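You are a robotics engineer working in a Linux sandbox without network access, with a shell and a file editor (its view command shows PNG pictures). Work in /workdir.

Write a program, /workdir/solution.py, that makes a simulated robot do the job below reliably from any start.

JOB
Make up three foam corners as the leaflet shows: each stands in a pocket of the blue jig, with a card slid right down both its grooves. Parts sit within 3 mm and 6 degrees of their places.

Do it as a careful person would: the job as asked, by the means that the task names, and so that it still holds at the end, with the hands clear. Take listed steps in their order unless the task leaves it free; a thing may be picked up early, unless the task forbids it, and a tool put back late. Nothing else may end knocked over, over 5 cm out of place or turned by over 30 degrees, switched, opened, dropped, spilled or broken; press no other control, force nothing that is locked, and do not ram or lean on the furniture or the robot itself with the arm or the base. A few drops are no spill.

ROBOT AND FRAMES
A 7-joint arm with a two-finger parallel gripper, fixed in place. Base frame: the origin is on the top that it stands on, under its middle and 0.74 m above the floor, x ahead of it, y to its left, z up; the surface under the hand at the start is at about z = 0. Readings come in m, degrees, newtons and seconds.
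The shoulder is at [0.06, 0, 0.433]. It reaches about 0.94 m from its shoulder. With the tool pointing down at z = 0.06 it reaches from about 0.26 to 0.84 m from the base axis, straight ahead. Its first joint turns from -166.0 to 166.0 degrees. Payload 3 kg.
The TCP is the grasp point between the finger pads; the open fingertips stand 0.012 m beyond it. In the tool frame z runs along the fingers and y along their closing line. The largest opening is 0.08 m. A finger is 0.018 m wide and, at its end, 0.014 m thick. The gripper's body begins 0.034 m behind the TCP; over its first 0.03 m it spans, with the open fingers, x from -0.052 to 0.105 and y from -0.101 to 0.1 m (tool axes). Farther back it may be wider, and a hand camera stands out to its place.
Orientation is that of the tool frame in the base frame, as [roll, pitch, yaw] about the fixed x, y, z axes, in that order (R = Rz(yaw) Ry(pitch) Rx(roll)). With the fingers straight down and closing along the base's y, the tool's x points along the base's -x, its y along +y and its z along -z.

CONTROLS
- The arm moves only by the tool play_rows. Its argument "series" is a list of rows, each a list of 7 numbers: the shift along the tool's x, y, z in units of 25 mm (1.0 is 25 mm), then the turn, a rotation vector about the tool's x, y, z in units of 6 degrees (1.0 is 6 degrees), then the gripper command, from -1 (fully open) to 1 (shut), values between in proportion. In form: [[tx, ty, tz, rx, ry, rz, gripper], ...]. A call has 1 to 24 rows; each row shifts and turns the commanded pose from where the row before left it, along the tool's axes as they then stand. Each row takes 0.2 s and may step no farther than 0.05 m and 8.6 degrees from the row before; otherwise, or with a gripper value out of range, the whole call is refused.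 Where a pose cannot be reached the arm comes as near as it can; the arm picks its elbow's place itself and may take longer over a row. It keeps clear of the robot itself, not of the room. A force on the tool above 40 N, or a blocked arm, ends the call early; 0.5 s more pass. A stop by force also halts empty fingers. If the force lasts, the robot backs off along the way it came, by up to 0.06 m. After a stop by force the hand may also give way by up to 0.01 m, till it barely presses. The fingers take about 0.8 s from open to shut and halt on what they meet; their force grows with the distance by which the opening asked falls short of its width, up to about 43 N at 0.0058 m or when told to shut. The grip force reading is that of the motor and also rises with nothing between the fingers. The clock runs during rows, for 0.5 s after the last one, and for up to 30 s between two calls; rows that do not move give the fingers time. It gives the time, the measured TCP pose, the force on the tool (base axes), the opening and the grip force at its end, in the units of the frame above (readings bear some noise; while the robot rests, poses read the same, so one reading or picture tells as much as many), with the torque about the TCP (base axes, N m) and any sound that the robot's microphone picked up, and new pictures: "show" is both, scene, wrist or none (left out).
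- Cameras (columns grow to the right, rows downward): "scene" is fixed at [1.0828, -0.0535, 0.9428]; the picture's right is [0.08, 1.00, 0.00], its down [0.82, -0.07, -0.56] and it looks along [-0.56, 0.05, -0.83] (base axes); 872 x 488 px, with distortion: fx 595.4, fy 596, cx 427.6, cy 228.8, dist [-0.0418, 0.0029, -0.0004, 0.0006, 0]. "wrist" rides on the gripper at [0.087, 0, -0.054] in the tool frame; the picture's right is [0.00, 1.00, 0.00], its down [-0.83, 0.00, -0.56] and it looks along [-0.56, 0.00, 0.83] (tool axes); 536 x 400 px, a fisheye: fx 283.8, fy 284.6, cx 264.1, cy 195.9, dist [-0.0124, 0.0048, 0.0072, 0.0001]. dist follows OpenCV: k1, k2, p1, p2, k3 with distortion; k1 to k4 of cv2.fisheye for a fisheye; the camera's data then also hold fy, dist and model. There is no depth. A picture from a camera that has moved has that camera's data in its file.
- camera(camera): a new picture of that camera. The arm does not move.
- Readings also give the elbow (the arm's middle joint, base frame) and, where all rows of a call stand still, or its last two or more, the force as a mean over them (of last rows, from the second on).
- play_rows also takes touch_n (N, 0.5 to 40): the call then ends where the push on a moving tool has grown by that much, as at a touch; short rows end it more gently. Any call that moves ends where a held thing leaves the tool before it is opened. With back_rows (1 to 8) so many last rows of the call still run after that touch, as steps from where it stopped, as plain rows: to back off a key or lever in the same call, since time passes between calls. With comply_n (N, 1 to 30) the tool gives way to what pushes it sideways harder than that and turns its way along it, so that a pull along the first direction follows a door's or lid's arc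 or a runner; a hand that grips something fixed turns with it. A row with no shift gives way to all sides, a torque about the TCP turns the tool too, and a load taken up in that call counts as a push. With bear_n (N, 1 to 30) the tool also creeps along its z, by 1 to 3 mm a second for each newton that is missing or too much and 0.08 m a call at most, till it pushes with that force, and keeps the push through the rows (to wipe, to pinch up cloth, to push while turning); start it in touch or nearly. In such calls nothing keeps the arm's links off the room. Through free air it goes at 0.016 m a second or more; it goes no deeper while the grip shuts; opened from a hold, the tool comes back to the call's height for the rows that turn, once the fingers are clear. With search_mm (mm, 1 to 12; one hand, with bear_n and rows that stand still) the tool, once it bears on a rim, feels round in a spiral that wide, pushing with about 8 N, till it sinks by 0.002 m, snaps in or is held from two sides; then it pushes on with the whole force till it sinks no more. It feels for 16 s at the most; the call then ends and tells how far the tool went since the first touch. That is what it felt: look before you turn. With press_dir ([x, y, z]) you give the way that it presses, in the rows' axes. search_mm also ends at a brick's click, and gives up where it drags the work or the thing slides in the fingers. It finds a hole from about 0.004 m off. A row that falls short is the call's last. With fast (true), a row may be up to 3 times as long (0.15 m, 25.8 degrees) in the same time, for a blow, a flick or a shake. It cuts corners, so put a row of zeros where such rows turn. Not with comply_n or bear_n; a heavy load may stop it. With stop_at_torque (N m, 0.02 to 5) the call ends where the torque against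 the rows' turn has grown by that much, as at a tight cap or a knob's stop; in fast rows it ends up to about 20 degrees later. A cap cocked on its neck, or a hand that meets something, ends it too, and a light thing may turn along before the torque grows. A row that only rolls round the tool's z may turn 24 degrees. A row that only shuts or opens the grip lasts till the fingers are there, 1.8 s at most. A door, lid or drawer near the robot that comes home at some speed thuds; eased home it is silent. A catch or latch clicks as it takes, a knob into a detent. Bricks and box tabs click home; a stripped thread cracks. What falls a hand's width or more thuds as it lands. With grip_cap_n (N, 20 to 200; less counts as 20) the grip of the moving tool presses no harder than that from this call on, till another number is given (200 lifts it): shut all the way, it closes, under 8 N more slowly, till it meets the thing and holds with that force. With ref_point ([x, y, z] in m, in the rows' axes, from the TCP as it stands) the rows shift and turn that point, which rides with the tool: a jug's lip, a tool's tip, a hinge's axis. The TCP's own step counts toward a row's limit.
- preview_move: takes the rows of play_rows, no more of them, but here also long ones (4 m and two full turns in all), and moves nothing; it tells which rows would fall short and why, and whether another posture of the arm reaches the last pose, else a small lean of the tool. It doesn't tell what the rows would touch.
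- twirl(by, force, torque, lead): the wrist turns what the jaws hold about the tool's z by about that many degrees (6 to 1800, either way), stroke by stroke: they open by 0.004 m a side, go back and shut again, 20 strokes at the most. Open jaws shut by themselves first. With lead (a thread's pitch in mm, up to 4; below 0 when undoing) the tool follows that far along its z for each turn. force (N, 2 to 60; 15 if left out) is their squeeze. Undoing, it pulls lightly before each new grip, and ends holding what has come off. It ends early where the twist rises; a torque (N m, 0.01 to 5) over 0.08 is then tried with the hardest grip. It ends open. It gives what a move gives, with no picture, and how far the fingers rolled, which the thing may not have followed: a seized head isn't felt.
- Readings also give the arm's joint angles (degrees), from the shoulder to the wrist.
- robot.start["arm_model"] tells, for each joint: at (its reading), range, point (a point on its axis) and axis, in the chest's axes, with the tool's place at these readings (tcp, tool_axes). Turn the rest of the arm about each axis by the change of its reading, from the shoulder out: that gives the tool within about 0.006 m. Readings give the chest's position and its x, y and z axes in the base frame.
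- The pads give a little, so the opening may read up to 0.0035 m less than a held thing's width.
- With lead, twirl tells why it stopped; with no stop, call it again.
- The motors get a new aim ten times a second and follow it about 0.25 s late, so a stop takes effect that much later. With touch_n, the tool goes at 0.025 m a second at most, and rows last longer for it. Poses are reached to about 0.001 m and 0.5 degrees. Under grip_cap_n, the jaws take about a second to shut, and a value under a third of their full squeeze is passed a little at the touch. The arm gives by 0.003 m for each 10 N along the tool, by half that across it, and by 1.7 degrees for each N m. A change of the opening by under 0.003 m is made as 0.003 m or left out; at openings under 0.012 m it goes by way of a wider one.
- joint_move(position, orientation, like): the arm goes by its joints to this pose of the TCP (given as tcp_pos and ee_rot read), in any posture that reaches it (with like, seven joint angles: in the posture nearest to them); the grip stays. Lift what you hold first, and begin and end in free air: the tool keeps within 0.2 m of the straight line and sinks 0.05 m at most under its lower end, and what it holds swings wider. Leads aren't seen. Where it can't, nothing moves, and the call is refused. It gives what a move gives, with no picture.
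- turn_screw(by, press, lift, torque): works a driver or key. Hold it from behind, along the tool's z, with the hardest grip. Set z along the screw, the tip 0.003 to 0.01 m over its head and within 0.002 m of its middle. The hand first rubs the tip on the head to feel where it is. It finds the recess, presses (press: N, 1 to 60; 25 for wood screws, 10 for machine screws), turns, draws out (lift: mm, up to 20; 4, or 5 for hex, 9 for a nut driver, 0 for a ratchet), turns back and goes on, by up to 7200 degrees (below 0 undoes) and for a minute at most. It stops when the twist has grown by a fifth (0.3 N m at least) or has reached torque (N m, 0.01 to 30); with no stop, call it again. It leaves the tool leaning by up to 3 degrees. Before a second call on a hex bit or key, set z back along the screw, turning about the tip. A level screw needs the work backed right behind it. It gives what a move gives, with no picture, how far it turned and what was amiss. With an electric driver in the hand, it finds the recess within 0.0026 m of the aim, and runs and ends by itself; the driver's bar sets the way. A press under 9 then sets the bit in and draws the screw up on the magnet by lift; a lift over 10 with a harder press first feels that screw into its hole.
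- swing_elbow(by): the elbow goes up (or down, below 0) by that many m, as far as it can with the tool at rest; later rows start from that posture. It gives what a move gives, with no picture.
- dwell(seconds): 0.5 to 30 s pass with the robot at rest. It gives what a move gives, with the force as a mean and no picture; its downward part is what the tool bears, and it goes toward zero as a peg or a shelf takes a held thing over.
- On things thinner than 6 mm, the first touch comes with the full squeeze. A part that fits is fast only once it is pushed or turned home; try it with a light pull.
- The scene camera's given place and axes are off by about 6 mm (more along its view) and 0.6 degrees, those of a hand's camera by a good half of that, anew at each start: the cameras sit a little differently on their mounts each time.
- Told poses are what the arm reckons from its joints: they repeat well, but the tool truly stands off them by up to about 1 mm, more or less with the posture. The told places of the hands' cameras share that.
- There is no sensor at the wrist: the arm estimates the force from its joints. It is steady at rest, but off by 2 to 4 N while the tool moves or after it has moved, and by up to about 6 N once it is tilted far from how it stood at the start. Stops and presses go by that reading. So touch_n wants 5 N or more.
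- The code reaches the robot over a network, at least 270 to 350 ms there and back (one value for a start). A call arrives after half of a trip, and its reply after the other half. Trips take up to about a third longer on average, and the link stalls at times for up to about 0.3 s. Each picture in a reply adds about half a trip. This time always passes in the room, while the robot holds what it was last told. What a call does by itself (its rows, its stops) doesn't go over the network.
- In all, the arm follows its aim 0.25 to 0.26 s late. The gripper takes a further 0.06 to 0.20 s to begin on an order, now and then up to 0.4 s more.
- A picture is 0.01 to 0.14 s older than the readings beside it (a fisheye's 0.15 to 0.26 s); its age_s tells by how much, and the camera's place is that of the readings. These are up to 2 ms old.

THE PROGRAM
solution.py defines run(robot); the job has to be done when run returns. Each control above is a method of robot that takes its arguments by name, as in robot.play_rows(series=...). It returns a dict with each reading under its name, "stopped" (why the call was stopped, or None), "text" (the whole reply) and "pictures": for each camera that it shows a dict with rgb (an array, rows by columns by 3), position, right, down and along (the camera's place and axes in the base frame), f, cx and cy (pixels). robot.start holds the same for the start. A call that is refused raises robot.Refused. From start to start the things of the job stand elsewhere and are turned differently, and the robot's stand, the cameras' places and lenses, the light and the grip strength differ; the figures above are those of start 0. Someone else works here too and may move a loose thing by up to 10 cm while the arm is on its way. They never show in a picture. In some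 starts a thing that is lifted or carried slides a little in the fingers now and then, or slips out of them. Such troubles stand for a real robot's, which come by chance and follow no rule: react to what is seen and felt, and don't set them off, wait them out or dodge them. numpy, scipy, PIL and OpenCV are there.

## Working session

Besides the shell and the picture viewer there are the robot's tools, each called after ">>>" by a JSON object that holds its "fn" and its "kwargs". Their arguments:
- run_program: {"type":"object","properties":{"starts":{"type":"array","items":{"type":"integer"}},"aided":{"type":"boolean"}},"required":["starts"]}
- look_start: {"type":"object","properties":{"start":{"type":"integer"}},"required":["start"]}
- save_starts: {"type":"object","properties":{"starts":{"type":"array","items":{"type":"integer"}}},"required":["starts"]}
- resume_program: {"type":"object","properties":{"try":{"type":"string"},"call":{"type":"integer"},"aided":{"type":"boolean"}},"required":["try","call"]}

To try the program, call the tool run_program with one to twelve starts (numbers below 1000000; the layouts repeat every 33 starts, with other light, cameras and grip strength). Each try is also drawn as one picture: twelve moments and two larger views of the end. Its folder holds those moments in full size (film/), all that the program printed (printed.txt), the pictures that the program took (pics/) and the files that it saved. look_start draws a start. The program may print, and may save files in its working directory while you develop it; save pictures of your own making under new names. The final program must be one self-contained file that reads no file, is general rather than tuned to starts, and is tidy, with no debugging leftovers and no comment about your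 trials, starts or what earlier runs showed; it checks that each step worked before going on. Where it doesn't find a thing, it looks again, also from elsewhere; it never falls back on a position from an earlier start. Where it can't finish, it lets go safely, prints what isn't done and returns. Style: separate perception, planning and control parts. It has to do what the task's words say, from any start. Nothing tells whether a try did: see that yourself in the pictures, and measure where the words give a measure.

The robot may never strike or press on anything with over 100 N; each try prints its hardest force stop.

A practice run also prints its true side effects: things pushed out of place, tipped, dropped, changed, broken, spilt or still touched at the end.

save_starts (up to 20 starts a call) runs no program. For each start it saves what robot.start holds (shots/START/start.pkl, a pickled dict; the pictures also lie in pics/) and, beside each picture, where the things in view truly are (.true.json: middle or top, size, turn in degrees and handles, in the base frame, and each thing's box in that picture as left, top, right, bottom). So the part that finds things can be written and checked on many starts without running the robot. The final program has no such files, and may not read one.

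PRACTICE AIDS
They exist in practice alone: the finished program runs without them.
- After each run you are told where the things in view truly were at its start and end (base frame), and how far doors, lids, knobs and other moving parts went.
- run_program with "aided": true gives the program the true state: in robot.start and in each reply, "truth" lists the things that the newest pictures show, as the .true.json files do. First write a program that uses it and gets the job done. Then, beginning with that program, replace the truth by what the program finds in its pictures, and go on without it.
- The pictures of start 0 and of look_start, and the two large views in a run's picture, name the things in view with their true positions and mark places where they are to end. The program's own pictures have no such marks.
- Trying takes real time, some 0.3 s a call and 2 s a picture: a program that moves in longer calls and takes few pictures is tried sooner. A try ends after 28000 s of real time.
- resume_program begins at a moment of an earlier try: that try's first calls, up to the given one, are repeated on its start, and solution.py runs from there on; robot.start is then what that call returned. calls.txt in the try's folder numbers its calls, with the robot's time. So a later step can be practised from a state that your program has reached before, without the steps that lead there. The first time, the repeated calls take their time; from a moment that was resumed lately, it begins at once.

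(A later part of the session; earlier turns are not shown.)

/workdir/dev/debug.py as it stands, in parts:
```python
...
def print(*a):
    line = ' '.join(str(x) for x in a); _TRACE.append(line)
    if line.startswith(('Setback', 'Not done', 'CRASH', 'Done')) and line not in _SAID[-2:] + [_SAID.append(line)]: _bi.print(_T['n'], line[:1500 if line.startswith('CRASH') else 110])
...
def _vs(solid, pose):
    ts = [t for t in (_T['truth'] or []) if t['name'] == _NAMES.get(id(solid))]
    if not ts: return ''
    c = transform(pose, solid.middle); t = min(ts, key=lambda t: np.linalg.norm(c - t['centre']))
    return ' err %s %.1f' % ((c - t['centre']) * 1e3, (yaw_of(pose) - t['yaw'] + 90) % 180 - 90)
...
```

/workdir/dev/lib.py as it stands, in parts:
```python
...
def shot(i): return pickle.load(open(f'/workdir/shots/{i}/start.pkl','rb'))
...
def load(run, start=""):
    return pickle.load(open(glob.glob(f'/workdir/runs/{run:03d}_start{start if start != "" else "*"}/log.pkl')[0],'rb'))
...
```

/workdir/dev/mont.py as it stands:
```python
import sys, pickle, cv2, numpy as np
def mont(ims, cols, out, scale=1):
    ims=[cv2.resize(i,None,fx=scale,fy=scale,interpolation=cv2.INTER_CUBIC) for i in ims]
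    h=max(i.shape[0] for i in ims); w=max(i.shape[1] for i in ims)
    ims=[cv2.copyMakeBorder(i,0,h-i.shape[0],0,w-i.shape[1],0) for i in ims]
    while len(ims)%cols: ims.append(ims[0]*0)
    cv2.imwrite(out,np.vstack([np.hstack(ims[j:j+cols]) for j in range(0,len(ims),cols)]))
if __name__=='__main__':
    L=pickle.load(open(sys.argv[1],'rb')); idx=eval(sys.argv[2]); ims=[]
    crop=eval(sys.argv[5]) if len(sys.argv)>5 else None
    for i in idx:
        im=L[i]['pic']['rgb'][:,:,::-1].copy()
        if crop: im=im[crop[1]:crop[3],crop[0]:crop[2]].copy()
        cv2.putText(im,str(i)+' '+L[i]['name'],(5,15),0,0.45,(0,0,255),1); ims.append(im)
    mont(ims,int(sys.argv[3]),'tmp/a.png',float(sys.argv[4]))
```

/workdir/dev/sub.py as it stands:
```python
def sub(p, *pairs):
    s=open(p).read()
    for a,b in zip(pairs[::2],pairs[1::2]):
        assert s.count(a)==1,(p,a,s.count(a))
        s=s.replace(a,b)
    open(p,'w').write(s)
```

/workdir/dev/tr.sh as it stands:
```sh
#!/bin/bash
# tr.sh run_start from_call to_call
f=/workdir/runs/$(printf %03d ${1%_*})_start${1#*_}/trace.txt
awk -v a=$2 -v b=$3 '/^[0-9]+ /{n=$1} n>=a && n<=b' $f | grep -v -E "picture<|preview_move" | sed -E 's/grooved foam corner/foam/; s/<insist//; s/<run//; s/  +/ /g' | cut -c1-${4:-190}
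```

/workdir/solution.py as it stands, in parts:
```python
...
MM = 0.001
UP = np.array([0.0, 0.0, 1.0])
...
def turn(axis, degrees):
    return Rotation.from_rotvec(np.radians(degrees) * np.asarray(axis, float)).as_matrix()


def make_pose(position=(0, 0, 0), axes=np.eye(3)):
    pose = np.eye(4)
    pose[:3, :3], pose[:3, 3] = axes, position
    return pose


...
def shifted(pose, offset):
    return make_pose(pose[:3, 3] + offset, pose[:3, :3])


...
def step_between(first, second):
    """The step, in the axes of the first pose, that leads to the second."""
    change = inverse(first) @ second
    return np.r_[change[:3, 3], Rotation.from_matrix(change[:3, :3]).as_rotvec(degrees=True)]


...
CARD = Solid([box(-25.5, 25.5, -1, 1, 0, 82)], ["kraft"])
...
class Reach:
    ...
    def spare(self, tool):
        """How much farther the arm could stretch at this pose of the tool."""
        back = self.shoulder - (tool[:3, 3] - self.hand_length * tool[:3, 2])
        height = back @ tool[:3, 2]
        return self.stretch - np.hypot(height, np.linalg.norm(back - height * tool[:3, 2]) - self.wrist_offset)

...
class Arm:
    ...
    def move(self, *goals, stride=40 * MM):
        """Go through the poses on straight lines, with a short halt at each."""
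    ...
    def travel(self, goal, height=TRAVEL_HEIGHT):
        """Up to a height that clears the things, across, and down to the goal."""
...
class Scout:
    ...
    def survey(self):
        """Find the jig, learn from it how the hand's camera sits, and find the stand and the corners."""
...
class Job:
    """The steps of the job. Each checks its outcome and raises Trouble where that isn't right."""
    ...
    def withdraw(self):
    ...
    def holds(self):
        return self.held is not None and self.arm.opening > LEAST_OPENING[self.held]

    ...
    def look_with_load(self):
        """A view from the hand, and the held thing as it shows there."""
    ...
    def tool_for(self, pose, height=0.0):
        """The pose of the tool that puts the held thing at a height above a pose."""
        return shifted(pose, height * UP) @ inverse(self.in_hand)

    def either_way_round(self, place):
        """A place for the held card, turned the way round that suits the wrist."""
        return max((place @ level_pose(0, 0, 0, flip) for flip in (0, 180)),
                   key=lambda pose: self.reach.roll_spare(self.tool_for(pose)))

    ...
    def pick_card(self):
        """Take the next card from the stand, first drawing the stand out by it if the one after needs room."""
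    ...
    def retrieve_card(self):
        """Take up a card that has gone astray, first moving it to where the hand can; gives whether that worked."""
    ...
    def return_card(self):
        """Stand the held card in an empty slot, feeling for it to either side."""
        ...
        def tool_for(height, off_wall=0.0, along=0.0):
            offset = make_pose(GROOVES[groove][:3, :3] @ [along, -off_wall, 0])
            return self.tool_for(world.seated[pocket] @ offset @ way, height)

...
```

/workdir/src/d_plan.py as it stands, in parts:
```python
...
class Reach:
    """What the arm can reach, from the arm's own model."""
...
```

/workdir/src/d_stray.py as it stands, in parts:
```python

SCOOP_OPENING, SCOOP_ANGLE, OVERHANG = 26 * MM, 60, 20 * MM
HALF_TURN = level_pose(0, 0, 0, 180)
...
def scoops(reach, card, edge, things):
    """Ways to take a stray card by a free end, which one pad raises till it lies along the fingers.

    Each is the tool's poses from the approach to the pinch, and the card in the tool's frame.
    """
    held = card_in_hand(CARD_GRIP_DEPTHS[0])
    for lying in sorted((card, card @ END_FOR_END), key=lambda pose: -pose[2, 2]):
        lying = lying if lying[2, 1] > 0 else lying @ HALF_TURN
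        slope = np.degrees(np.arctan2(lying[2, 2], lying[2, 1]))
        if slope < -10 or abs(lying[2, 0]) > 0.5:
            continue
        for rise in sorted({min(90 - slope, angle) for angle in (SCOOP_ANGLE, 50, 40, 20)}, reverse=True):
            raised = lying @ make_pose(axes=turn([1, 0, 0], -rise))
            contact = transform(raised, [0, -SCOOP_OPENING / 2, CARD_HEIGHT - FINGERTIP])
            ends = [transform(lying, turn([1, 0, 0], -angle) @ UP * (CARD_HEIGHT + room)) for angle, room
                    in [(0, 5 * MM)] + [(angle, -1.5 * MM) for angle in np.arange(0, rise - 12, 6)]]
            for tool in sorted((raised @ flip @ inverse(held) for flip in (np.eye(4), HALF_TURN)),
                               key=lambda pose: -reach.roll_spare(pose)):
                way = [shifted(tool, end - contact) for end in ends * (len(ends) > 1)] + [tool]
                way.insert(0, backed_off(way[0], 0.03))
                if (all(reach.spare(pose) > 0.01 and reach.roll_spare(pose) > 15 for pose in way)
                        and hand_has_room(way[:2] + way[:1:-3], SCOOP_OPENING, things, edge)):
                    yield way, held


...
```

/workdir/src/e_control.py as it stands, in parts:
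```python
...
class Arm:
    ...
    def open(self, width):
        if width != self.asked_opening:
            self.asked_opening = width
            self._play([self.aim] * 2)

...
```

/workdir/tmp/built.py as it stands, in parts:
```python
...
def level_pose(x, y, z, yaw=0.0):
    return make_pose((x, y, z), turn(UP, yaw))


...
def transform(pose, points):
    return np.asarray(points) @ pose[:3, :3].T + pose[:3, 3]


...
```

```bash
cd /workdir; dev/tr.sh 27_2 49 60 190 | head -16; cat > tmp/t.py <<'E'
exec(open('/workdir/dev/lib.py').read())
L=load(27,2); card=L[-1]['fits'][-1]['pose']; R=Reach(shot(2)); edge=level_pose(0.224,0.5005,0,0)
for way,h in scoops(R,card,edge,[]):
    for p in way:
        print(p[:3,3]*1e3,p[:3,2], 'pad tip',[transform(p,[0,s*.013,.012])*1e3 for s in (-1,1)])
    break
E
python3 tmp/t.py
```

```text
 VIEW 13 wrist
Done stray v3 0.89 err [-0.2 0.3 -0.1] -0 [([0.224, 0.473, 0.001], -180.0, 90)]
51 123s open<scoop_card<retrieve_card n2 p[162.5 489.8 209.3] r[179.9, -4.2, 171.2] w26.0 F[1.5, 0.4, 0.9] q[ 81 15 -3 137 11 29 78] 
52 128s move<travel<scoop_card n24 p[217.4 521.8 192. ] r[153.5, -8.7, -18.8] w26.0 F[-0.4, -0.5, -1.3] q[ 61 35 15 104 -15 70 -74] 
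53 131s move<travel<scoop_card n8 p[224. 526.1 35.9] r[148.8, 0.4, 0.0] w26.0 F[-0.6, 0.0, 0.5] q[ 62 57 14 92 -22 65 -91] 
54 133s feel<scoop_card<retrieve_card n8 p[224.5 510.4 10.2] r[148.8, 0.3, 0.0] w26.0 F[-0.2, 1.0, 0.1] q[ 62 59 14 94 -23 61 -91] 
55 139s move<scoop_card<retrieve_card n24 p[224.2 483.7 63.8] r[148.8, 0.3, -0.1] w26.0 F[0.0, 1.2, -0.9] q[ 59 49 15 105 -23 61 -90] 
56 140s move<scoop_card<retrieve_card n3 p[224.1 470.1 64.6] r[148.8, 0.3, 0.0] w26.0 F[0.3, 0.8, -0.6] q[ 58 47 15 108 -24 59 -90] 
57 142s pinch<take<pinch_card n2 p[224.3 470.1 64.6] r[149.1, 0.5, 0.0] w0.0 F[0.6, 0.3, -0.8] q[ 58 47 15 108 -23 59 -90] 
58 143s open<release<scoop_card n2 p[224.3 470.1 64.6] r[149.1, 0.5, 0.0] w9.9 F[0.5, 0.2, -0.8] q[ 58 47 15 108 -23 59 -90] 
59 145s move<release<scoop_card n3 p[224.2 493.1 103.1] r[149.1, 0.5, 0.0] w9.9 F[-0.1, -0.5, -1.9] q[ 58 44 17 105 -22 64 -91] 
CRASH Traceback (most recent call last):
 File "solution.py", line 2021, in run
 try: _run(_Robot(robot))
 ~~~~^^^^^^^^^^^^^^^
 File "solution.py", line 2035, in _run
[224.14 525.68  35.83] [-0.01 -0.52 -0.86] pad tip [array([224.01, 530.62,  18.84]), array([224.1 , 508.35,  32.27])]
[223.93 510.19  10.14] [-0.01 -0.52 -0.86] pad tip [array([223.8 , 515.12,  -6.85]), array([223.89, 492.86,   6.58])]
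[223.93 503.69  10.27] [-0.01 -0.52 -0.86] pad tip [array([223.8 , 508.62,  -6.72]), array([223.89, 486.36,   6.71])]
[223.99 503.41  18.69] [-0.01 -0.52 -0.86] pad tip [array([223.86, 508.34,   1.7 ]), array([223.95, 486.08,  15.13])]
[224.06 502.25  27.03] [-0.01 -0.52 -0.86] pad tip [array([223.93, 507.18,  10.04]), array([224.01, 484.92,  23.47])]
[224.12 500.23  35.21] [-0.01 -0.52 -0.86] pad tip [array([223.99, 505.16,  18.22]), array([224.08, 482.9 ,  31.65])]
[224.18 497.36  43.14] [-0.01 -0.52 -0.86] pad tip [array([224.05, 502.29,  26.15]), array([224.14, 480.03,  39.58])]
[224.23 493.68  50.72] [-0.01 -0.52 -0.86] pad tip [array([224.1 , 498.61,  33.73]), array([224.19, 476.35,  47.16])]
[224.28 489.22  57.87] [-0.01 -0.52 -0.86] pad tip [array([224.16, 494.16,  40.88]), array([224.24, 471.89,  54.31])]
[224.33 484.05  64.52] [-0.01 -0.52 -0.86] pad tip [array([224.2 , 488.98,  47.53]), array([224.29, 466.72,  60.96])]
[224.33 470.49  65.03] [-0.01 -0.52 -0.86] pad tip [array([224.2 , 475.42,  48.04]), array([224.28, 453.16,  61.47])]
```

```bash
cd /workdir; cat > tmp/t.py <<'E'
exec(open('/workdir/dev/lib.py').read())
R=Reach(shot(2))
for edge in (0.42,0.5,0.55,0.585):
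  for x,phi in ((0.06,0),(0.2,0),(0.15,35),(0.15,50),(0.25,35)):
    out=[]
    for rise in (25,30,35,40,45,50,55):
        h=turn(UP,phi)@np.array([0,-np.cos(np.radians(rise)),-np.sin(np.radians(rise))]); xx=turn(UP,phi)[:,0]
        out.append(R.spare(make_pose((x,edge+0.012,0.008),np.c_[xx,np.cross(h,xx),h]))*1e3)
    print(edge,x,phi,np.round(out))
E
python3 tmp/t.py
python3 - <<'E'
exec(open('/workdir/dev/sub.py').read())
sub('/workdir/src/d_stray.py','for rise in sorted({min(90 - slope, angle) for angle in (SCOOP_ANGLE, 50, 40, 20)}, reverse=True):','for rise in sorted({min(90 - slope, angle) for angle in SCOOP_ANGLES}):',
'SCOOP_OPENING, SCOOP_ANGLE, OVERHANG = 26 * MM, 60, 20 * MM','SCOOP_OPENING, SCOOP_ANGLES, OVERHANG = 26 * MM, (35, 40, 45), 20 * MM')
E
cat > dev/exp5.py <<'E'

def _run(robot):
    global SCOOP_ANGLES
    job=Job(robot); arm,world,scout,reach=job.arm,job.world,job.scout,job.reach
    scout.survey(); job.pick_card()
    E=world.edge
    for x,y,yaw,angle in ((0.1,-0.11,0,45),(0.1,-0.11,0,50),(0.1,-0.11,0,55),(0.1,-0.11,0,40),(0.14,-0.1,80,45)):
        SCOOP_ANGLES=(angle,)
        if job.holds():
            spot=E@level_pose(x,y,0.0,yaw)
            place=job.either_way_round(spot)
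            arm.travel(job.tool_for(place,0.005))
            arm.open(0.04)
            arm.move(shifted(arm.aim,spot[:3,1]*0.035)); job.held=None; world.lost_at.append(place)
        job.withdraw()
        try: print('Done retrieve',angle,job.retrieve_card(),arm.opening)
        except Trouble as t: print('Done',angle,t); continue
        if job.holds():
            arm.travel(job.tool_for(place,0.1)); job.look_with_load()
            print('Done in hand',step_between(job.as_pinched,job.in_hand)[:3]*1e3,_vs(CARD,arm.tool@job.in_hand))
    if job.holds(): job.return_card()
E
cat src/*.py dev/debug.py dev/exp5.py > solution.py
```

```text
0.42 0.06 0 [ 82. 101. 120. 140. 160. 179. 199.]
0.42 0.2 0 [ 69.  88. 107. 126. 145. 164. 183.]
0.42 0.15 35 [121. 137. 154. 171. 187. 203. 219.]
0.42 0.15 50 [152. 167. 182. 197. 211. 225. 238.]
0.42 0.25 35 [119. 134. 150. 165. 179. 193. 207.]
0.5 0.06 0 [  8.  27.  46.  65.  85. 105. 124.]
0.5 0.2 0 [ -3.  15.  34.  53.  72.  91. 110.]
0.5 0.15 35 [ 48.  65.  81.  97. 114. 130. 146.]
0.5 0.15 50 [ 81.  96. 110. 125. 139. 153. 166.]
0.5 0.25 35 [ 48.  62.  77.  92. 107. 121. 135.]
0.55 0.06 0 [-38. -20.  -1.  18.  38.  57.  77.]
0.55 0.2 0 [-49. -31. -13.   6.  25.  45.  64.]
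0.55 0.15 35 [ 3. 18. 35. 51. 67. 83. 99.]
0.55 0.15 50 [ 36.  51.  65.  79.  93. 106. 120.]
0.55 0.25 35 [ 2. 17. 31. 46. 61. 75. 89.]
0.585 0.06 0 [-71. -53. -34. -15.   5.  24.  44.]
0.585 0.2 0 [-82. -64. -45. -27.  -7.  12.  31.]
0.585 0.15 35 [-30. -14.   2.  18.  34.  50.  66.]
0.585 0.15 50 [ 5. 18. 33. 46. 60. 74. 87.]
0.585 0.25 35 [-30. -16.  -1.  14.  28.  43.  57.]
```

>>> {"fn": "run_program", "kwargs": {"starts": [2], "aided": true}}

```text
start 2: the program ran to its end; ended at 593 s after 255 calls; force stops 4, the hardest at 40 N; side effects: fc card1 is still touched; picture: runs/028_start2/film.png
truly, at the start (base frame, m): corner jig middle [0.421, 0.312, 0.015], turned 93.0 degrees; grooved foam corner middle [0.846, 0.168, 0.056], turned -16.0 degrees; kraft facing card middle [0.167, 0.344, 0.047], turned 180.0 degrees; kraft facing card middle [0.167, 0.285, 0.047], turned 180.0 degrees; grooved foam corner middle [0.655, 0.226, 0.056], turned -91.0 degrees; kraft facing card middle [0.167, 0.234, 0.047], turned 180.0 degrees; kraft facing card middle [0.083, 0.34, 0.047], turned 180.0 degrees; grooved foam corner middle [0.74, 0.416, 0.055], turned -6.0 degrees; kraft facing card middle [0.083, 0.285, 0.047], turned 180.0 degrees; kraft facing card middle [0.083, 0.23, 0.047], turned 180.0 degrees; card stand middle [0.125, 0.287, 0.012], turned 180.0 degrees; corner leaflet middle [0.464, -0.008, 0.133], turned 177.0 degrees
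truly, at the end (base frame, m): corner jig middle [0.421, 0.312, 0.015], turned 93.0 degrees; grooved foam corner middle [0.846, 0.168, 0.056], turned -16.0 degrees; kraft facing card middle [0.157, 0.342, 0.047], turned 0.0 degrees; kraft facing card middle [0.167, 0.287, 0.047], turned -180.0 degrees; grooved foam corner middle [0.655, 0.226, 0.056], turned -91.0 degrees; kraft facing card middle [0.167, 0.234, 0.047], turned -180.0 degrees; kraft facing card middle [0.083, 0.341, 0.047], turned -180.0 degrees; grooved foam corner middle [0.74, 0.416, 0.055], turned -6.0 degrees; kraft facing card middle [0.083, 0.286, 0.047], turned -180.0 degrees; kraft facing card middle [0.083, 0.231, 0.047], turned -180.0 degrees; card stand middle [0.125, 0.287, 0.012], turned -180.0 degrees
38 Done stray v3 0.90 err [0.3 0.4 0. ] 0.7 [([0.224, 0.436, 0.001], 180.0, 90)]
51 Done stray v3 0.87 err [-0.1  0.2 -0.3] -0 [([0.224, 0.463, 0.001], 180.0, 90)]
64 Done stray v3 0.89 err [ 0.3  0.7 -0.5] -0 [([0.224, 0.476, 0.001], 179.0, 90)]
73 Done 45 the fingers missed the stray card
81 Done stray v3 0.89 err [ 0.6 -0.2 -0.4] 1. [([0.224, 0.465, 0.001], 180.0, 90)]
95 Done stray v3 0.88 err [ 0.4  0.4 -0.5] 1. [([0.224, 0.464, 0.001], 180.0, 90)]
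107 Done stray v3 0.86 err [ 0.2  0.2 -0.2] -1 [([0.224, 0.464, 0.001], 180.0, 90)]
120 Done stray v3 0.89 err [ 0.3 -0.  -0.6] 1. [([0.224, 0.477, 0.001], 180.0, 90)]
130 Done 50 the fingers missed the stray card
139 Done stray v3 0.87 err [ 0.5 -0.1 -0.2] 1. [([0.224, 0.468, 0.001], -180.0, 90)]
149 Done 55 the fingers missed the stray card
159 Done stray v3 0.90 err [ 0.2  0.  -0.2] -1 [([0.225, 0.461, 0.001], -179.0, 90)]
173 Done stray v3 0.87 err [ 0.3 -0.2 -0.5] -1 [([0.224, 0.477, 0.001], -180.0, 90)]
182 Done retrieve 40 True 0.0005
185 Done in hand [ 7.2 -1.1 -1.4]  err [ 7.1 -0.  16.7] -0.5
197 Done stray v3 0.92 err [-0.4 -0.   0.1] -3 [([0.223, 0.415, 0.001], 80.0, 90)]
213 Done stray v3 0.91 err [-0.1  0.4 -0.4] -1 [([0.221, 0.479, 0.001], 14.0, 90)]
223 Done retrieve 45 True 0.0005
225 Done in hand [ 8.  -0.7 -1.5]  err [-1.6 -7.8 16.4] 0.2
255 CRASH Traceback (most recent call last):
  File "solution.py", line 2021, in run
    try: _run(_Robot(robot))
         ~~~~^^^^^^^^^^^^^^^
  File "solution.py", line 2044, in _run
    if job.holds(): job.return_card()
                    ~~~~~~~~~~~~~~~^^
  File "solution.py", line 1827, in return_card
    raise Trouble("the card doesn't go into its slot")
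<run_path>.Trouble: the card doesn't go into its slot
```

```bash
cd /workdir; ls; wc -l src/*.py; ls runs | tail -20; cat dev/build.sh
```

```text
dev
pics
runs
shots
solution.py
src
start0
tmp
  222 src/a_head.py
  228 src/b_view.py
  280 src/c_find.py
   79 src/c_stray.py
  256 src/d_plan.py
  114 src/d_stray.py
  122 src/e_control.py
  212 src/f_scout.py
  407 src/g_job.py
 1920 total
019_start10
019_start11
019_start14
019_start15
019_start16
019_start17
019_start2
019_start5
019_start7
019_start8
019_start9
020_start2
021_start2
022_start2
023_start2
024_start2
025_start2
026_start2
027_start2
028_start2
#!/bin/bash
cd /workdir
if [ "$1" = final ]; then cat src/*.py > solution.py; else cat src/*.py dev/debug.py > solution.py; fi
python3 -c "import ast;ast.parse(open('/workdir/solution.py').read())" && wc -l solution.py
```

```bash
cd /workdir; cat src/a_head.py src/b_view.py
```

```text
"""Make up three foam corners: stand each in a pocket of the jig and slide a card down both grooves.

The file has five parts: the shapes of the things, perception, planning, control, and the job's steps.
Lengths are in metres, angles in degrees, and a pose is a 4 x 4 matrix in the base frame.
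"""
import contextlib
import itertools

import cv2
import numpy as np
from scipy.ndimage import gaussian_filter
from scipy.optimize import least_squares
from scipy.spatial.transform import Rotation
from scipy.stats import siegelslopes

MM = 0.001
UP = np.array([0.0, 0.0, 1.0])


class Trouble(Exception):
    """A step of the job could not be done."""


# ======================================================================================
# Poses and shapes
# ======================================================================================

def turn(axis, degrees):
    return Rotation.from_rotvec(np.radians(degrees) * np.asarray(axis, float)).as_matrix()


def make_pose(position=(0, 0, 0), axes=np.eye(3)):
    pose = np.eye(4)
    pose[:3, :3], pose[:3, 3] = axes, position
    return pose


def level_pose(x, y, z, yaw=0.0):
    return make_pose((x, y, z), turn(UP, yaw))


def inverse(pose):
    return make_pose(-pose[:3, :3].T @ pose[:3, 3], pose[:3, :3].T)


def transform(pose, points):
    return np.asarray(points) @ pose[:3, :3].T + pose[:3, 3]


def shifted(pose, offset):
    return make_pose(pose[:3, 3] + offset, pose[:3, :3])


def step_pose(step):
    """The pose of a step [x, y, z, rotation vector in degrees]."""
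    return make_pose(step[:3], Rotation.from_rotvec(step[3:], degrees=True).as_matrix())


def step_between(first, second):
    """The step, in the axes of the first pose, that leads to the second."""
    change = inverse(first) @ second
    return np.r_[change[:3, 3], Rotation.from_matrix(change[:3, :3]).as_rotvec(degrees=True)]


def apart(first, second):
    """Distance and angle between two poses."""
    step = step_between(first, second)
    return np.linalg.norm(step[:3]), np.linalg.norm(step[3:])


def yaw_of(pose):
    return np.degrees(np.arctan2(pose[1, 0] - pose[0, 1], pose[0, 0] + pose[1, 1]))


def angle_between(first, second):
    return np.degrees(np.arctan2(np.linalg.norm(np.cross(first, second)), np.dot(first, second)))


def unit(vectors):
    return vectors / np.linalg.norm(vectors, axis=-1, keepdims=True)


def prism(outline, low, high):
    """An upright convex prism from measures in millimetres, its outline made anticlockwise."""
    outline = np.array(outline, float) * MM
    following = np.roll(outline, -1, axis=0)
    if np.sum(outline[:, 0] * following[:, 1] - outline[:, 1] * following[:, 0]) < 0:
        outline = outline[::-1]
    return outline, low * MM, high * MM


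def box(x0, x1, y0, y1, z0, z1):
    return prism([(x0, y0), (x1, y0), (x1, y1), (x0, y1)], z0, z1)


class Solid:
    """A rigid shape made of prisms, with points along its outer edges and over its faces."""

    def __init__(self, prisms, colours=None, edge_gap=3 * MM, skin_gap=8 * MM):
        self.prisms = prisms
        self.hulls = [self._planes(*p) for p in prisms]
        self.corners = np.array([[*xy, z] for outline, *levels in prisms for xy in outline for z in levels])
        self.middle = (self.corners.min(axis=0) + self.corners.max(axis=0)) / 2
        self.edge_points, self.edge_ways, self.edge_faces = self._edges(np.broadcast_to(edge_gap, len(prisms)))
        self.skin, self.skin_normals, owners = self._skin(skin_gap)
        self.skin_colours = np.array(colours or [""] * len(prisms))[owners]

    @staticmethod
    def _planes(outline, low, high):
        sides = np.roll(outline, -1, axis=0) - outline
        normals = unit(np.c_[sides[:, 1], -sides[:, 0], np.zeros(len(sides))])
        return np.vstack([normals, UP, -UP]), np.r_[(normals[:, :2] * outline).sum(axis=1), high, -low]

    def _edges(self, gaps):
        found = []
        for (outline, low, high), (normals, _), gap in zip(self.prisms, self.hulls, gaps):
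            for i, (a, b) in enumerate(zip(outline, np.roll(outline, -1, axis=0))):
                for start, end, other in (([*a, high], [*b, high], UP), ([*a, low], [*b, low], -UP),
                                          ([*a, low], [*a, high], normals[(i - 1) % len(outline)])):
                    span = np.subtract(end, start)
                    count = max(1, round(np.linalg.norm(span) / gap))
                    found += [(start + span * (k + 0.5) / count, unit(span), normals[i], other)
                              for k in range(count)]
        points, ways, first, second = (np.array(column) for column in zip(*found))
        free = np.ones(len(points), bool)
        for one, other in ((first, second), (second, first)):
            free &= self.distance(points + 0.3 * MM * one - 0.1 * MM * other) > 0
        return points[free], ways[free], np.stack([first, second], axis=1)[free]

    def _skin(self, gap):
        def spread(length):
            count = max(1, round(length / gap))
            return (np.arange(count) + 0.5) / count * length

        found = []
        for owner, ((outline, low, high), (normals, limits)) in enumerate(zip(self.prisms, self.hulls)):
            for a, b, normal in zip(outline, np.roll(outline, -1, axis=0), normals):
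                found += [([*(a + unit(b - a) * s), low + h], normal, owner)
                          for s in spread(np.linalg.norm(b - a)) for h in spread(high - low)]
            axes = np.array([unit(outline[1] - outline[0]), -normals[0, :2]])
            flat = outline @ axes.T
            for offset in itertools.product(*(spread(size) for size in np.ptp(flat, axis=0))):
                xy = (flat.min(axis=0) + offset) @ axes
                if np.all(normals[:-2, :2] @ xy < limits[:-2]):
                    found += [([*xy, high], UP, owner), ([*xy, low], -UP, owner)]
        points, normals, owners = (np.array(column) for column in zip(*found))
        free = self.distance(points + 0.3 * MM * normals) > 0
        return points[free], normals[free], owners[free]

    def distance(self, points):
        """How far points lie outside the shape (below 0 inside)."""
        return np.min([(points @ normals.T - limits).max(axis=1) for normals, limits in self.hulls], axis=0)

    def hides(self, points, eye, margin=-0.05 * MM):
        """Which points the shape, grown by the margin, hides from the eye."""
        hidden = np.zeros(len(points), bool)
        sight = eye - points
        for normals, limits in self.hulls:
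            rate = sight @ normals.T
            rate[np.abs(rate) < 1e-12] = 1e-12
            crossing = (limits + margin - points @ normals.T) / rate
            enter = np.where(rate < 0, crossing, 0).max(axis=1)
            leave = np.where(rate > 0, crossing, 1).min(axis=1)
            hidden |= np.maximum(enter, 0) < np.minimum(leave, 1)
        return hidden


def foam_shape():
    """Origin under the middle; wall 0 runs along x at +y, wall 1 along y at -x."""
    def from_apex(outline, low, high):
        return prism([(u - 45, 45 - v) for u, v in outline], low, high)

    def block(u0, u1, v0, v1, low, high):
        return from_apex([(u0, v0), (u1, v0), (u1, v1), (u0, v1)], low, high)

    wall_and_lip = [(0, 90, 0, 20, 0, 100), (84, 90, 20, 24.8, 18, 92), (76, 90, 24.8, 29.5, 18, 92)]
    prisms = [block(*b) for b in wall_and_lip] + [block(*b[2:4], *b[:2], *b[4:]) for b in wall_and_lip]
    prisms += [block(20, 30, 20, 30, 18, 92), block(24.8, 36, 24.8, 36, 18, 92),
               from_apex([(0, 0), (90, 0), (90, 29.5), (29.5, 90), (0, 90)], 0, 18)]
    return Solid(prisms, ["white"] * len(prisms))


def jig_shape():
    prisms = [box(-172.5, 172.5, -60, 60, 0, 14)]
    along, across = unit(np.array([1.0, 1.0])), unit(np.array([1.0, -1.0]))
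    for x in (-113, 0, 113):
        bar = [np.array([x, 0]) + along * a + across * b
               for a, b in ((-30.5, 27.4), (30.5, 27.4), (30.5, 34.4), (-30.5, 34.4))]
        prisms += [box(x - 50.7, x - 43.7, -44.3, 42.7, 14, 30), box(x - 42.7, x + 44.3, 43.7, 50.7, 14, 30),
                   prism(bar, 14, 26)]
    return Solid(prisms, ["blue"] + ["wood"] * 9, edge_gap=4 * MM)


def stand_shape():
    prisms = [box(-85, 85, -85, 85, 0, 6)]
    for x, y in itertools.product((-42, 42), (-55, 0, 55)):
        prisms += [box(x - 19, x + 19, y + side * 1.4, y + side * 8.4, 6, 24) for side in (-1, 1)]
    return Solid(prisms, ["wood"] * len(prisms), edge_gap=[3 * MM] + [12 * MM] * (len(prisms) - 1))


def finger_shape(side):
    """One finger in the tool's frame, with the jaws shut."""
    return Solid([box(-9, 9, 0, side * 14, -10, 12), box(-10, 10, side * 4, side * 20, -20, -10),
                  box(-11, 11, side * 8, side * 27, -36, -20)], edge_gap=5 * MM)


FOAM = foam_shape()
JIG = jig_shape()
STAND = stand_shape()
CARD = Solid([box(-25.5, 25.5, -1, 1, 0, 82)], ["kraft"])
FINGERS = {side: finger_shape(side) for side in (-1, 1)}
PALM = Solid([box(-21, 21, -101, 101, -60, -34), box(-32, 32, -103, 103, -125, -60)], edge_gap=8 * MM)
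HAND_FITTINGS = Solid([box(-52, -20, -20, 20, -95, -50), box(72, 116, -20, 20, -90, -42),
                       box(30, 75, -10, 10, -112, -62), box(-55, 55, -55, 55, -270, -125)], edge_gap=8 * MM)

FOAM_HEIGHT, CARD_HEIGHT, CARD_WIDTH = 100 * MM, 82 * MM, 51 * MM
WALL, FINGERTIP = 20 * MM, 12 * MM
CARD_TIP, CARD_SHOULDER, CARD_HEEL = np.array([[25.5, 0, 3.5], [25.5, 0, 82], [-24.5, 0, 82]]) * MM
POCKETS = [level_pose((x + 3.1) * MM, -3.1 * MM, 14 * MM) for x in (-113, 0, 113)]
GROOVES = [level_pose(12 * MM, 22.6 * MM, 18 * MM), level_pose(-22.6 * MM, -12 * MM, 18 * MM, 90)]
SLOTS = [level_pose(x * MM, y * MM, 6 * MM) for x, y in itertools.product((-42, 42), (-55, 0, 55))]


# ======================================================================================
# Perception
# ======================================================================================

def ramp(values, low, high):
    return np.clip((values - low) / (high - low), 0, 1)


def colour_cast(rgb):
    """The camera's tint: the logarithms of red, green and blue over green, where things are about grey."""
    levels = np.log(np.asarray(rgb, np.float32)[::3, ::3].reshape(-1, 3) + 4)
    tints = (levels - levels[:, 1:2])[(levels[:, 1] > np.log(50)) & (levels.max(axis=1) < np.log(250))]
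    grey = (np.abs(tints[:, 0] - tints[:, 2] - 0.08) < 0.25) & (np.abs(tints.sum(axis=1) + 0.04) < 0.13)
    return np.median(tints[grey], axis=0) if grey.sum() > 20 else np.zeros(3, np.float32)


def camera_pose(picture):
    axes = np.array([picture["right"], picture["down"], picture["along"]], float).T
    return make_pose(picture["position"], Rotation.from_matrix(axes).as_matrix())


class View:
    """One picture with its camera: where that is told to be, and where it is with its mount's error."""

    def __init__(self, picture, cast, told, mount_error=None, tool=None, opening=0.0):
        self.cast, self.told, self.calibrated = cast, told, mount_error is not None
        self.pose = told @ mount_error if self.calibrated else told
        self.focal = np.array([picture["f"], picture.get("fy", picture["f"])])
        self.centre = np.array([picture["cx"], picture["cy"]])
        self.dist = np.r_[picture.get("dist", []), np.zeros(5)]
        self.fisheye = picture.get("model") == "fisheye"
        self.image = cv2.GaussianBlur(np.asarray(picture["rgb"], np.float32), (0, 0), 0.7)
        self.tool = tool
        self.hand = [] if tool is None else hand_parts(tool, opening)
        self._colours = self._edge_maps = None

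    @property
    def eye(self):
        return self.pose[:3, 3]

    def project(self, points, pose=None):
        """Pixels of points, for the camera's own pose or another."""
        pose = self.pose if pose is None else pose
        local = (points - pose[:3, 3]) @ pose[:3, :3]
        flat, depth, k = local[..., :2], local[..., 2], self.dist
        if self.fisheye:
            radius = np.linalg.norm(flat, axis=-1) + 1e-12
            angle = np.minimum(np.arctan2(radius, depth), 1.5)
            a2 = angle ** 2
            flat = flat * (angle * (1 + a2 * (k[0] + a2 * (k[1] + a2 * (k[2] + a2 * k[3])))) / radius)[..., None]
        else:
            x, y = np.moveaxis(np.clip(flat / np.maximum(depth, 1e-6)[..., None], -1.3, 1.3), -1, 0)
            r2 = x * x + y * y
            scale = 1 + r2 * (k[0] + r2 * (k[1] + r2 * k[4]))
            flat = np.stack([x * scale + 2 * k[2] * x * y + k[3] * (r2 + 2 * x * x),
                             y * scale + 2 * k[3] * x * y + k[2] * (r2 + 2 * y * y)], axis=-1)
        return flat * self.focal + self.centre

    def frames(self, pixels, border=5):
        size = np.array(self.image.shape[1::-1])
        inside = np.all((pixels > border) & (pixels < size - 1 - border), axis=-1)
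        if self.fisheye:
            inside &= np.linalg.norm(pixels - self.centre, axis=-1) < 1.05 * self.focal[0]
        return inside

    def sees(self, points, others=()):
        """Which points are in the picture and hidden neither by the hand nor by the other things."""
        seen = self.frames(self.project(points))
        for things, margin in ((self.hand, 2 * MM), (others, 0.3 * MM)):
            for solid, pose in things:
                back = inverse(pose)
                seen[seen] = ~solid.hides(transform(back, points[seen]), transform(back, self.eye), margin)
        return seen

    def sample(self, image, pixels, method=cv2.INTER_LINEAR):
        grid = np.atleast_2d(pixels[..., 0]).astype(np.float32), np.atleast_2d(pixels[..., 1]).astype(np.float32)
        if not grid[0].size:
            return np.zeros(pixels.shape[:-1] + image.shape[2:], np.float32)
        return cv2.remap(image, *grid, method).reshape(pixels.shape[:-1] + image.shape[2:])

    def colour(self, name):
        """A map, from 0 to 1, of how much each pixel looks like that material."""
        if self._colours is None:
            red, green, blue = np.moveaxis(np.log(self.image + 4) - self.cast, -1, 0)
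            warmth, greenness = red - blue, green - red
            wood = ramp(warmth, 0.1, 0.22) * ramp(-greenness, -0.05, 0.0)
            beyond_wood = warmth - np.interp(green, np.log([80, 135, 210]), [0.68, 0.6, 0.46]).astype(np.float32)
            white = (ramp(-np.abs(warmth + 0.04), -0.28, -0.18) * ramp(-greenness, -0.13, -0.07)
                     * ramp(green, np.log(30), np.log(55)))
            self._colours = {"blue": ramp(blue - green, 0.12, 0.24) * ramp(-warmth, 0.25, 0.4),
                             "wood": wood, "kraft": wood * ramp(beyond_wood, -0.05, 0.05), "white": white,
                             "dull kraft": wood * ramp(warmth, 0.15, 0.45),
                             "table": ramp(greenness, 0.06, 0.11) * ramp(green - blue, -0.08, -0.02)}
        return self._colours[name]

    def edge_maps(self):
        """For eight directions, how clearly each pixel lies on an edge that crosses that direction."""
        if self._edge_maps is None:
            dx, dy = (cv2.Sobel(self.image, cv2.CV_32F, *order, scale=1 / 8) for order in ((1, 0), (0, 1)))
            maps = []
            for angle in np.arange(8) * np.pi / 8:
                c, s = float(np.cos(angle)), float(np.sin(angle))
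                across, along = np.linalg.norm(c * dx + s * dy, axis=2), np.linalg.norm(c * dy - s * dx, axis=2)
                strength = np.maximum(across - 1.2 * along - 0.7, 0)
                maps.append(cv2.GaussianBlur(strength / (strength + 6), (0, 0), 1.0))
            self._edge_maps = np.array(maps)
        return self._edge_maps

    def nearest_edges(self, pixels, normals, span):
        """Offset along the normal, and strength, of the likeliest edge within the span of each pixel."""
        steps = np.arange(-span - 1, span + 1.01, 0.5)
        line = pixels[:, None] + steps[:, None] * normals[:, None]
        sideways = (normals[:, ::-1] * [-1, 1])[:, None]
        profile = sum(self.sample(self.image, line + k * sideways, cv2.INTER_CUBIC) for k in (-1.2, 0, 1.2)) / 3
        slope = np.linalg.norm(profile[:, 2:] - profile[:, :-2], axis=2)
        before, at, after = slope[:, :-2], slope[:, 1:-1], slope[:, 2:]
        merit = np.where((at >= before) & (at > after), np.sqrt(at) * np.exp(-(steps[2:-2] / span) ** 2), 0)
        best = np.arange(len(pixels)), merit.argmax(axis=1)
        bend = np.minimum(before[best] - 2 * at[best] + after[best], -1e-6)
        offsets = steps[2:-2][best[1]] + np.clip(0.25 * (before[best] - after[best]) / bend, -0.5, 0.5)
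        return offsets, np.where(merit[best] > 0, at[best], 0)


def hand_parts(tool, opening):
    return [(PALM, tool)] + [(finger, tool @ make_pose((0, side * opening / 2, 0))) for side, finger in FINGERS.items()]


def visible_edges(view, solid, pose, others=()):
    """Edge points of a thing that the view shows (in the thing's frame), their pixels and normals."""
    eye = transform(inverse(pose), view.eye)
    facing = np.einsum("nij,nj->ni", solid.edge_faces, unit(eye - solid.edge_points)) > 0
    keep = facing.sum(axis=1) == 1 if solid is CARD else facing.any(axis=1)
    keep[keep] = ~solid.hides(solid.edge_points[keep], eye)
    keep[keep] = view.sees(transform(pose, solid.edge_points[keep]), others)
    points = solid.edge_points[keep]
    pixels = view.project(transform(pose, points))
    tangents = view.project(transform(pose, points + MM * solid.edge_ways[keep])) - pixels
    scale = view.focal[0] * MM / np.linalg.norm(points - eye, axis=1)
    long = np.linalg.norm(tangents, axis=1) > 0.2 * scale
    return points[long], pixels[long], unit(tangents[long])[:, ::-1] * [-1, 1]


def edge_support(view, solid, pose, others=()):
    """The share of a thing's visible edges that the picture bears out, and how many points that rests on."""
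    _, pixels, normals = visible_edges(view, solid, pose, others)
    offsets, strengths = view.nearest_edges(pixels, normals, 2.0)
    return np.sum((np.abs(offsets) < 1.0) & (strengths > 3)) / max(len(pixels), 1), len(pixels)


def colour_support(view, solid, pose, others=()):
    """The share of a thing's visible faces that have the right colour, and how many points that rests on."""
    eye = transform(inverse(pose), view.eye)
    keep = np.sum(solid.skin_normals * unit(eye - solid.skin), axis=1) > 0.15
    keep[keep] = ~solid.hides(solid.skin[keep], eye)
    keep[keep] = view.sees(transform(pose, solid.skin[keep]), others)
    pixels, names = view.project(transform(pose, solid.skin[keep])), solid.skin_colours[keep]
    total = sum(view.sample(view.colour(name), pixels[names == name]).sum() for name in set(names))
    return total / max(len(names), 1), len(names)


def fit_edges(views, solid, guess, doubt, others=(), spans=(4, 3, 2, 2), mount_doubt=None, prior=None):
    """Fit a thing's pose, and if asked the camera's mount error, to the edges in some views.

    The doubt is how far the pose may lie from the prior (or the guess): six figures, in the thing's axes.
    """
    prior = guess if prior is None else prior
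    doubts = np.r_[doubt, [] if mount_doubt is None else mount_doubt]
    mount = step_between(views[0].told, views[0].pose)
    values = np.r_[step_between(prior, guess), [] if mount_doubt is None else mount] / doubts

    def unpack(scaled):
        full = scaled * doubts
        return prior @ step_pose(full[:6]), step_pose(full[6:] if len(full) > 6 else mount)

    for span in spans:
        pose, error = unpack(values)
        matches = []
        for view in views:
            if mount_doubt is not None:
                view.pose = view.told @ error
            points, pixels, normals = visible_edges(view, solid, pose, others)
            offsets, strengths = view.nearest_edges(pixels, normals, span)
            weights = ramp(strengths, 2, 14)
            matches.append((view, points, pixels + offsets[:, None] * normals, normals, weights))

        def misses(scaled):
            pose, error = unpack(scaled)
            return np.concatenate([
                ((view.project(transform(pose, points), view.pose if mount_doubt is None else view.told @ error)
                  - targets) * normals).sum(axis=1) for view, points, targets, normals, _ in matches])

        trust = np.concatenate([match[4] for match in matches])
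        base = misses(values)
        slopes = np.array([(misses(values + 1e-3 * e) - base) / 1e-3 for e in np.eye(len(values))]).T
        change = np.zeros(len(values))
        for _ in range(6):
            weights = 0.3 * trust / (1 + ((base + slopes @ change) / (span / 4)) ** 2)
            change = -np.linalg.solve((slopes.T * weights) @ slopes + np.eye(len(values)),
                                      slopes.T @ (weights * base) + values)
        values = values + change
    return unpack(values)


def search_nearby(view, solid, guess, ranges, others=(), pivot=np.eye(4), count=3):
    """The best few poses on a grid round a guess. Ranges: {axis of the pivot frame, 0 to 5: (extent, step)}."""
    points, _, normals = visible_edges(view, solid, guess, others)
    if len(points) < 10:
        return [guess]
    every = max(1, len(points) // 200)
    points = transform(inverse(pivot), points[::every])
    bins = np.round(np.arctan2(normals[::every, 1], normals[::every, 0]) * 8 / np.pi).astype(int) % 8
    ticks = [np.arange(-round(e / s), round(e / s) + 1) * s for e, s in (ranges.get(i, (0, 1)) for i in range(6))]
    steps = np.array(list(itertools.product(*ticks)), float)
    maps, scores = view.edge_maps(), []
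    for part in np.array_split(steps, len(steps) // 500 + 1):
        turned = Rotation.from_rotvec(part[:, 3:], degrees=True).as_matrix() @ points.T
        pixels = view.project(transform(guess @ pivot, turned.transpose(0, 2, 1) + part[:, None, :3]))
        columns, rows = (np.clip(np.round(pixels[..., i]).astype(int), 0, maps.shape[2 - i] - 1) for i in (0, 1))
        scores.append(maps[bins, rows, columns].mean(axis=1))
    scores, grain = np.concatenate(scores), np.array([ranges.get(i, (0, 1))[1] for i in range(6)])
    best = []
    while len(best) < count and scores.max() > 0:
        step = steps[scores.argmax()]
        best.append(guess @ pivot @ step_pose(step) @ inverse(pivot))
        scores[np.all(np.abs(steps - step) < 2.5 * grain, axis=1)] = 0
    return best or [guess]
```

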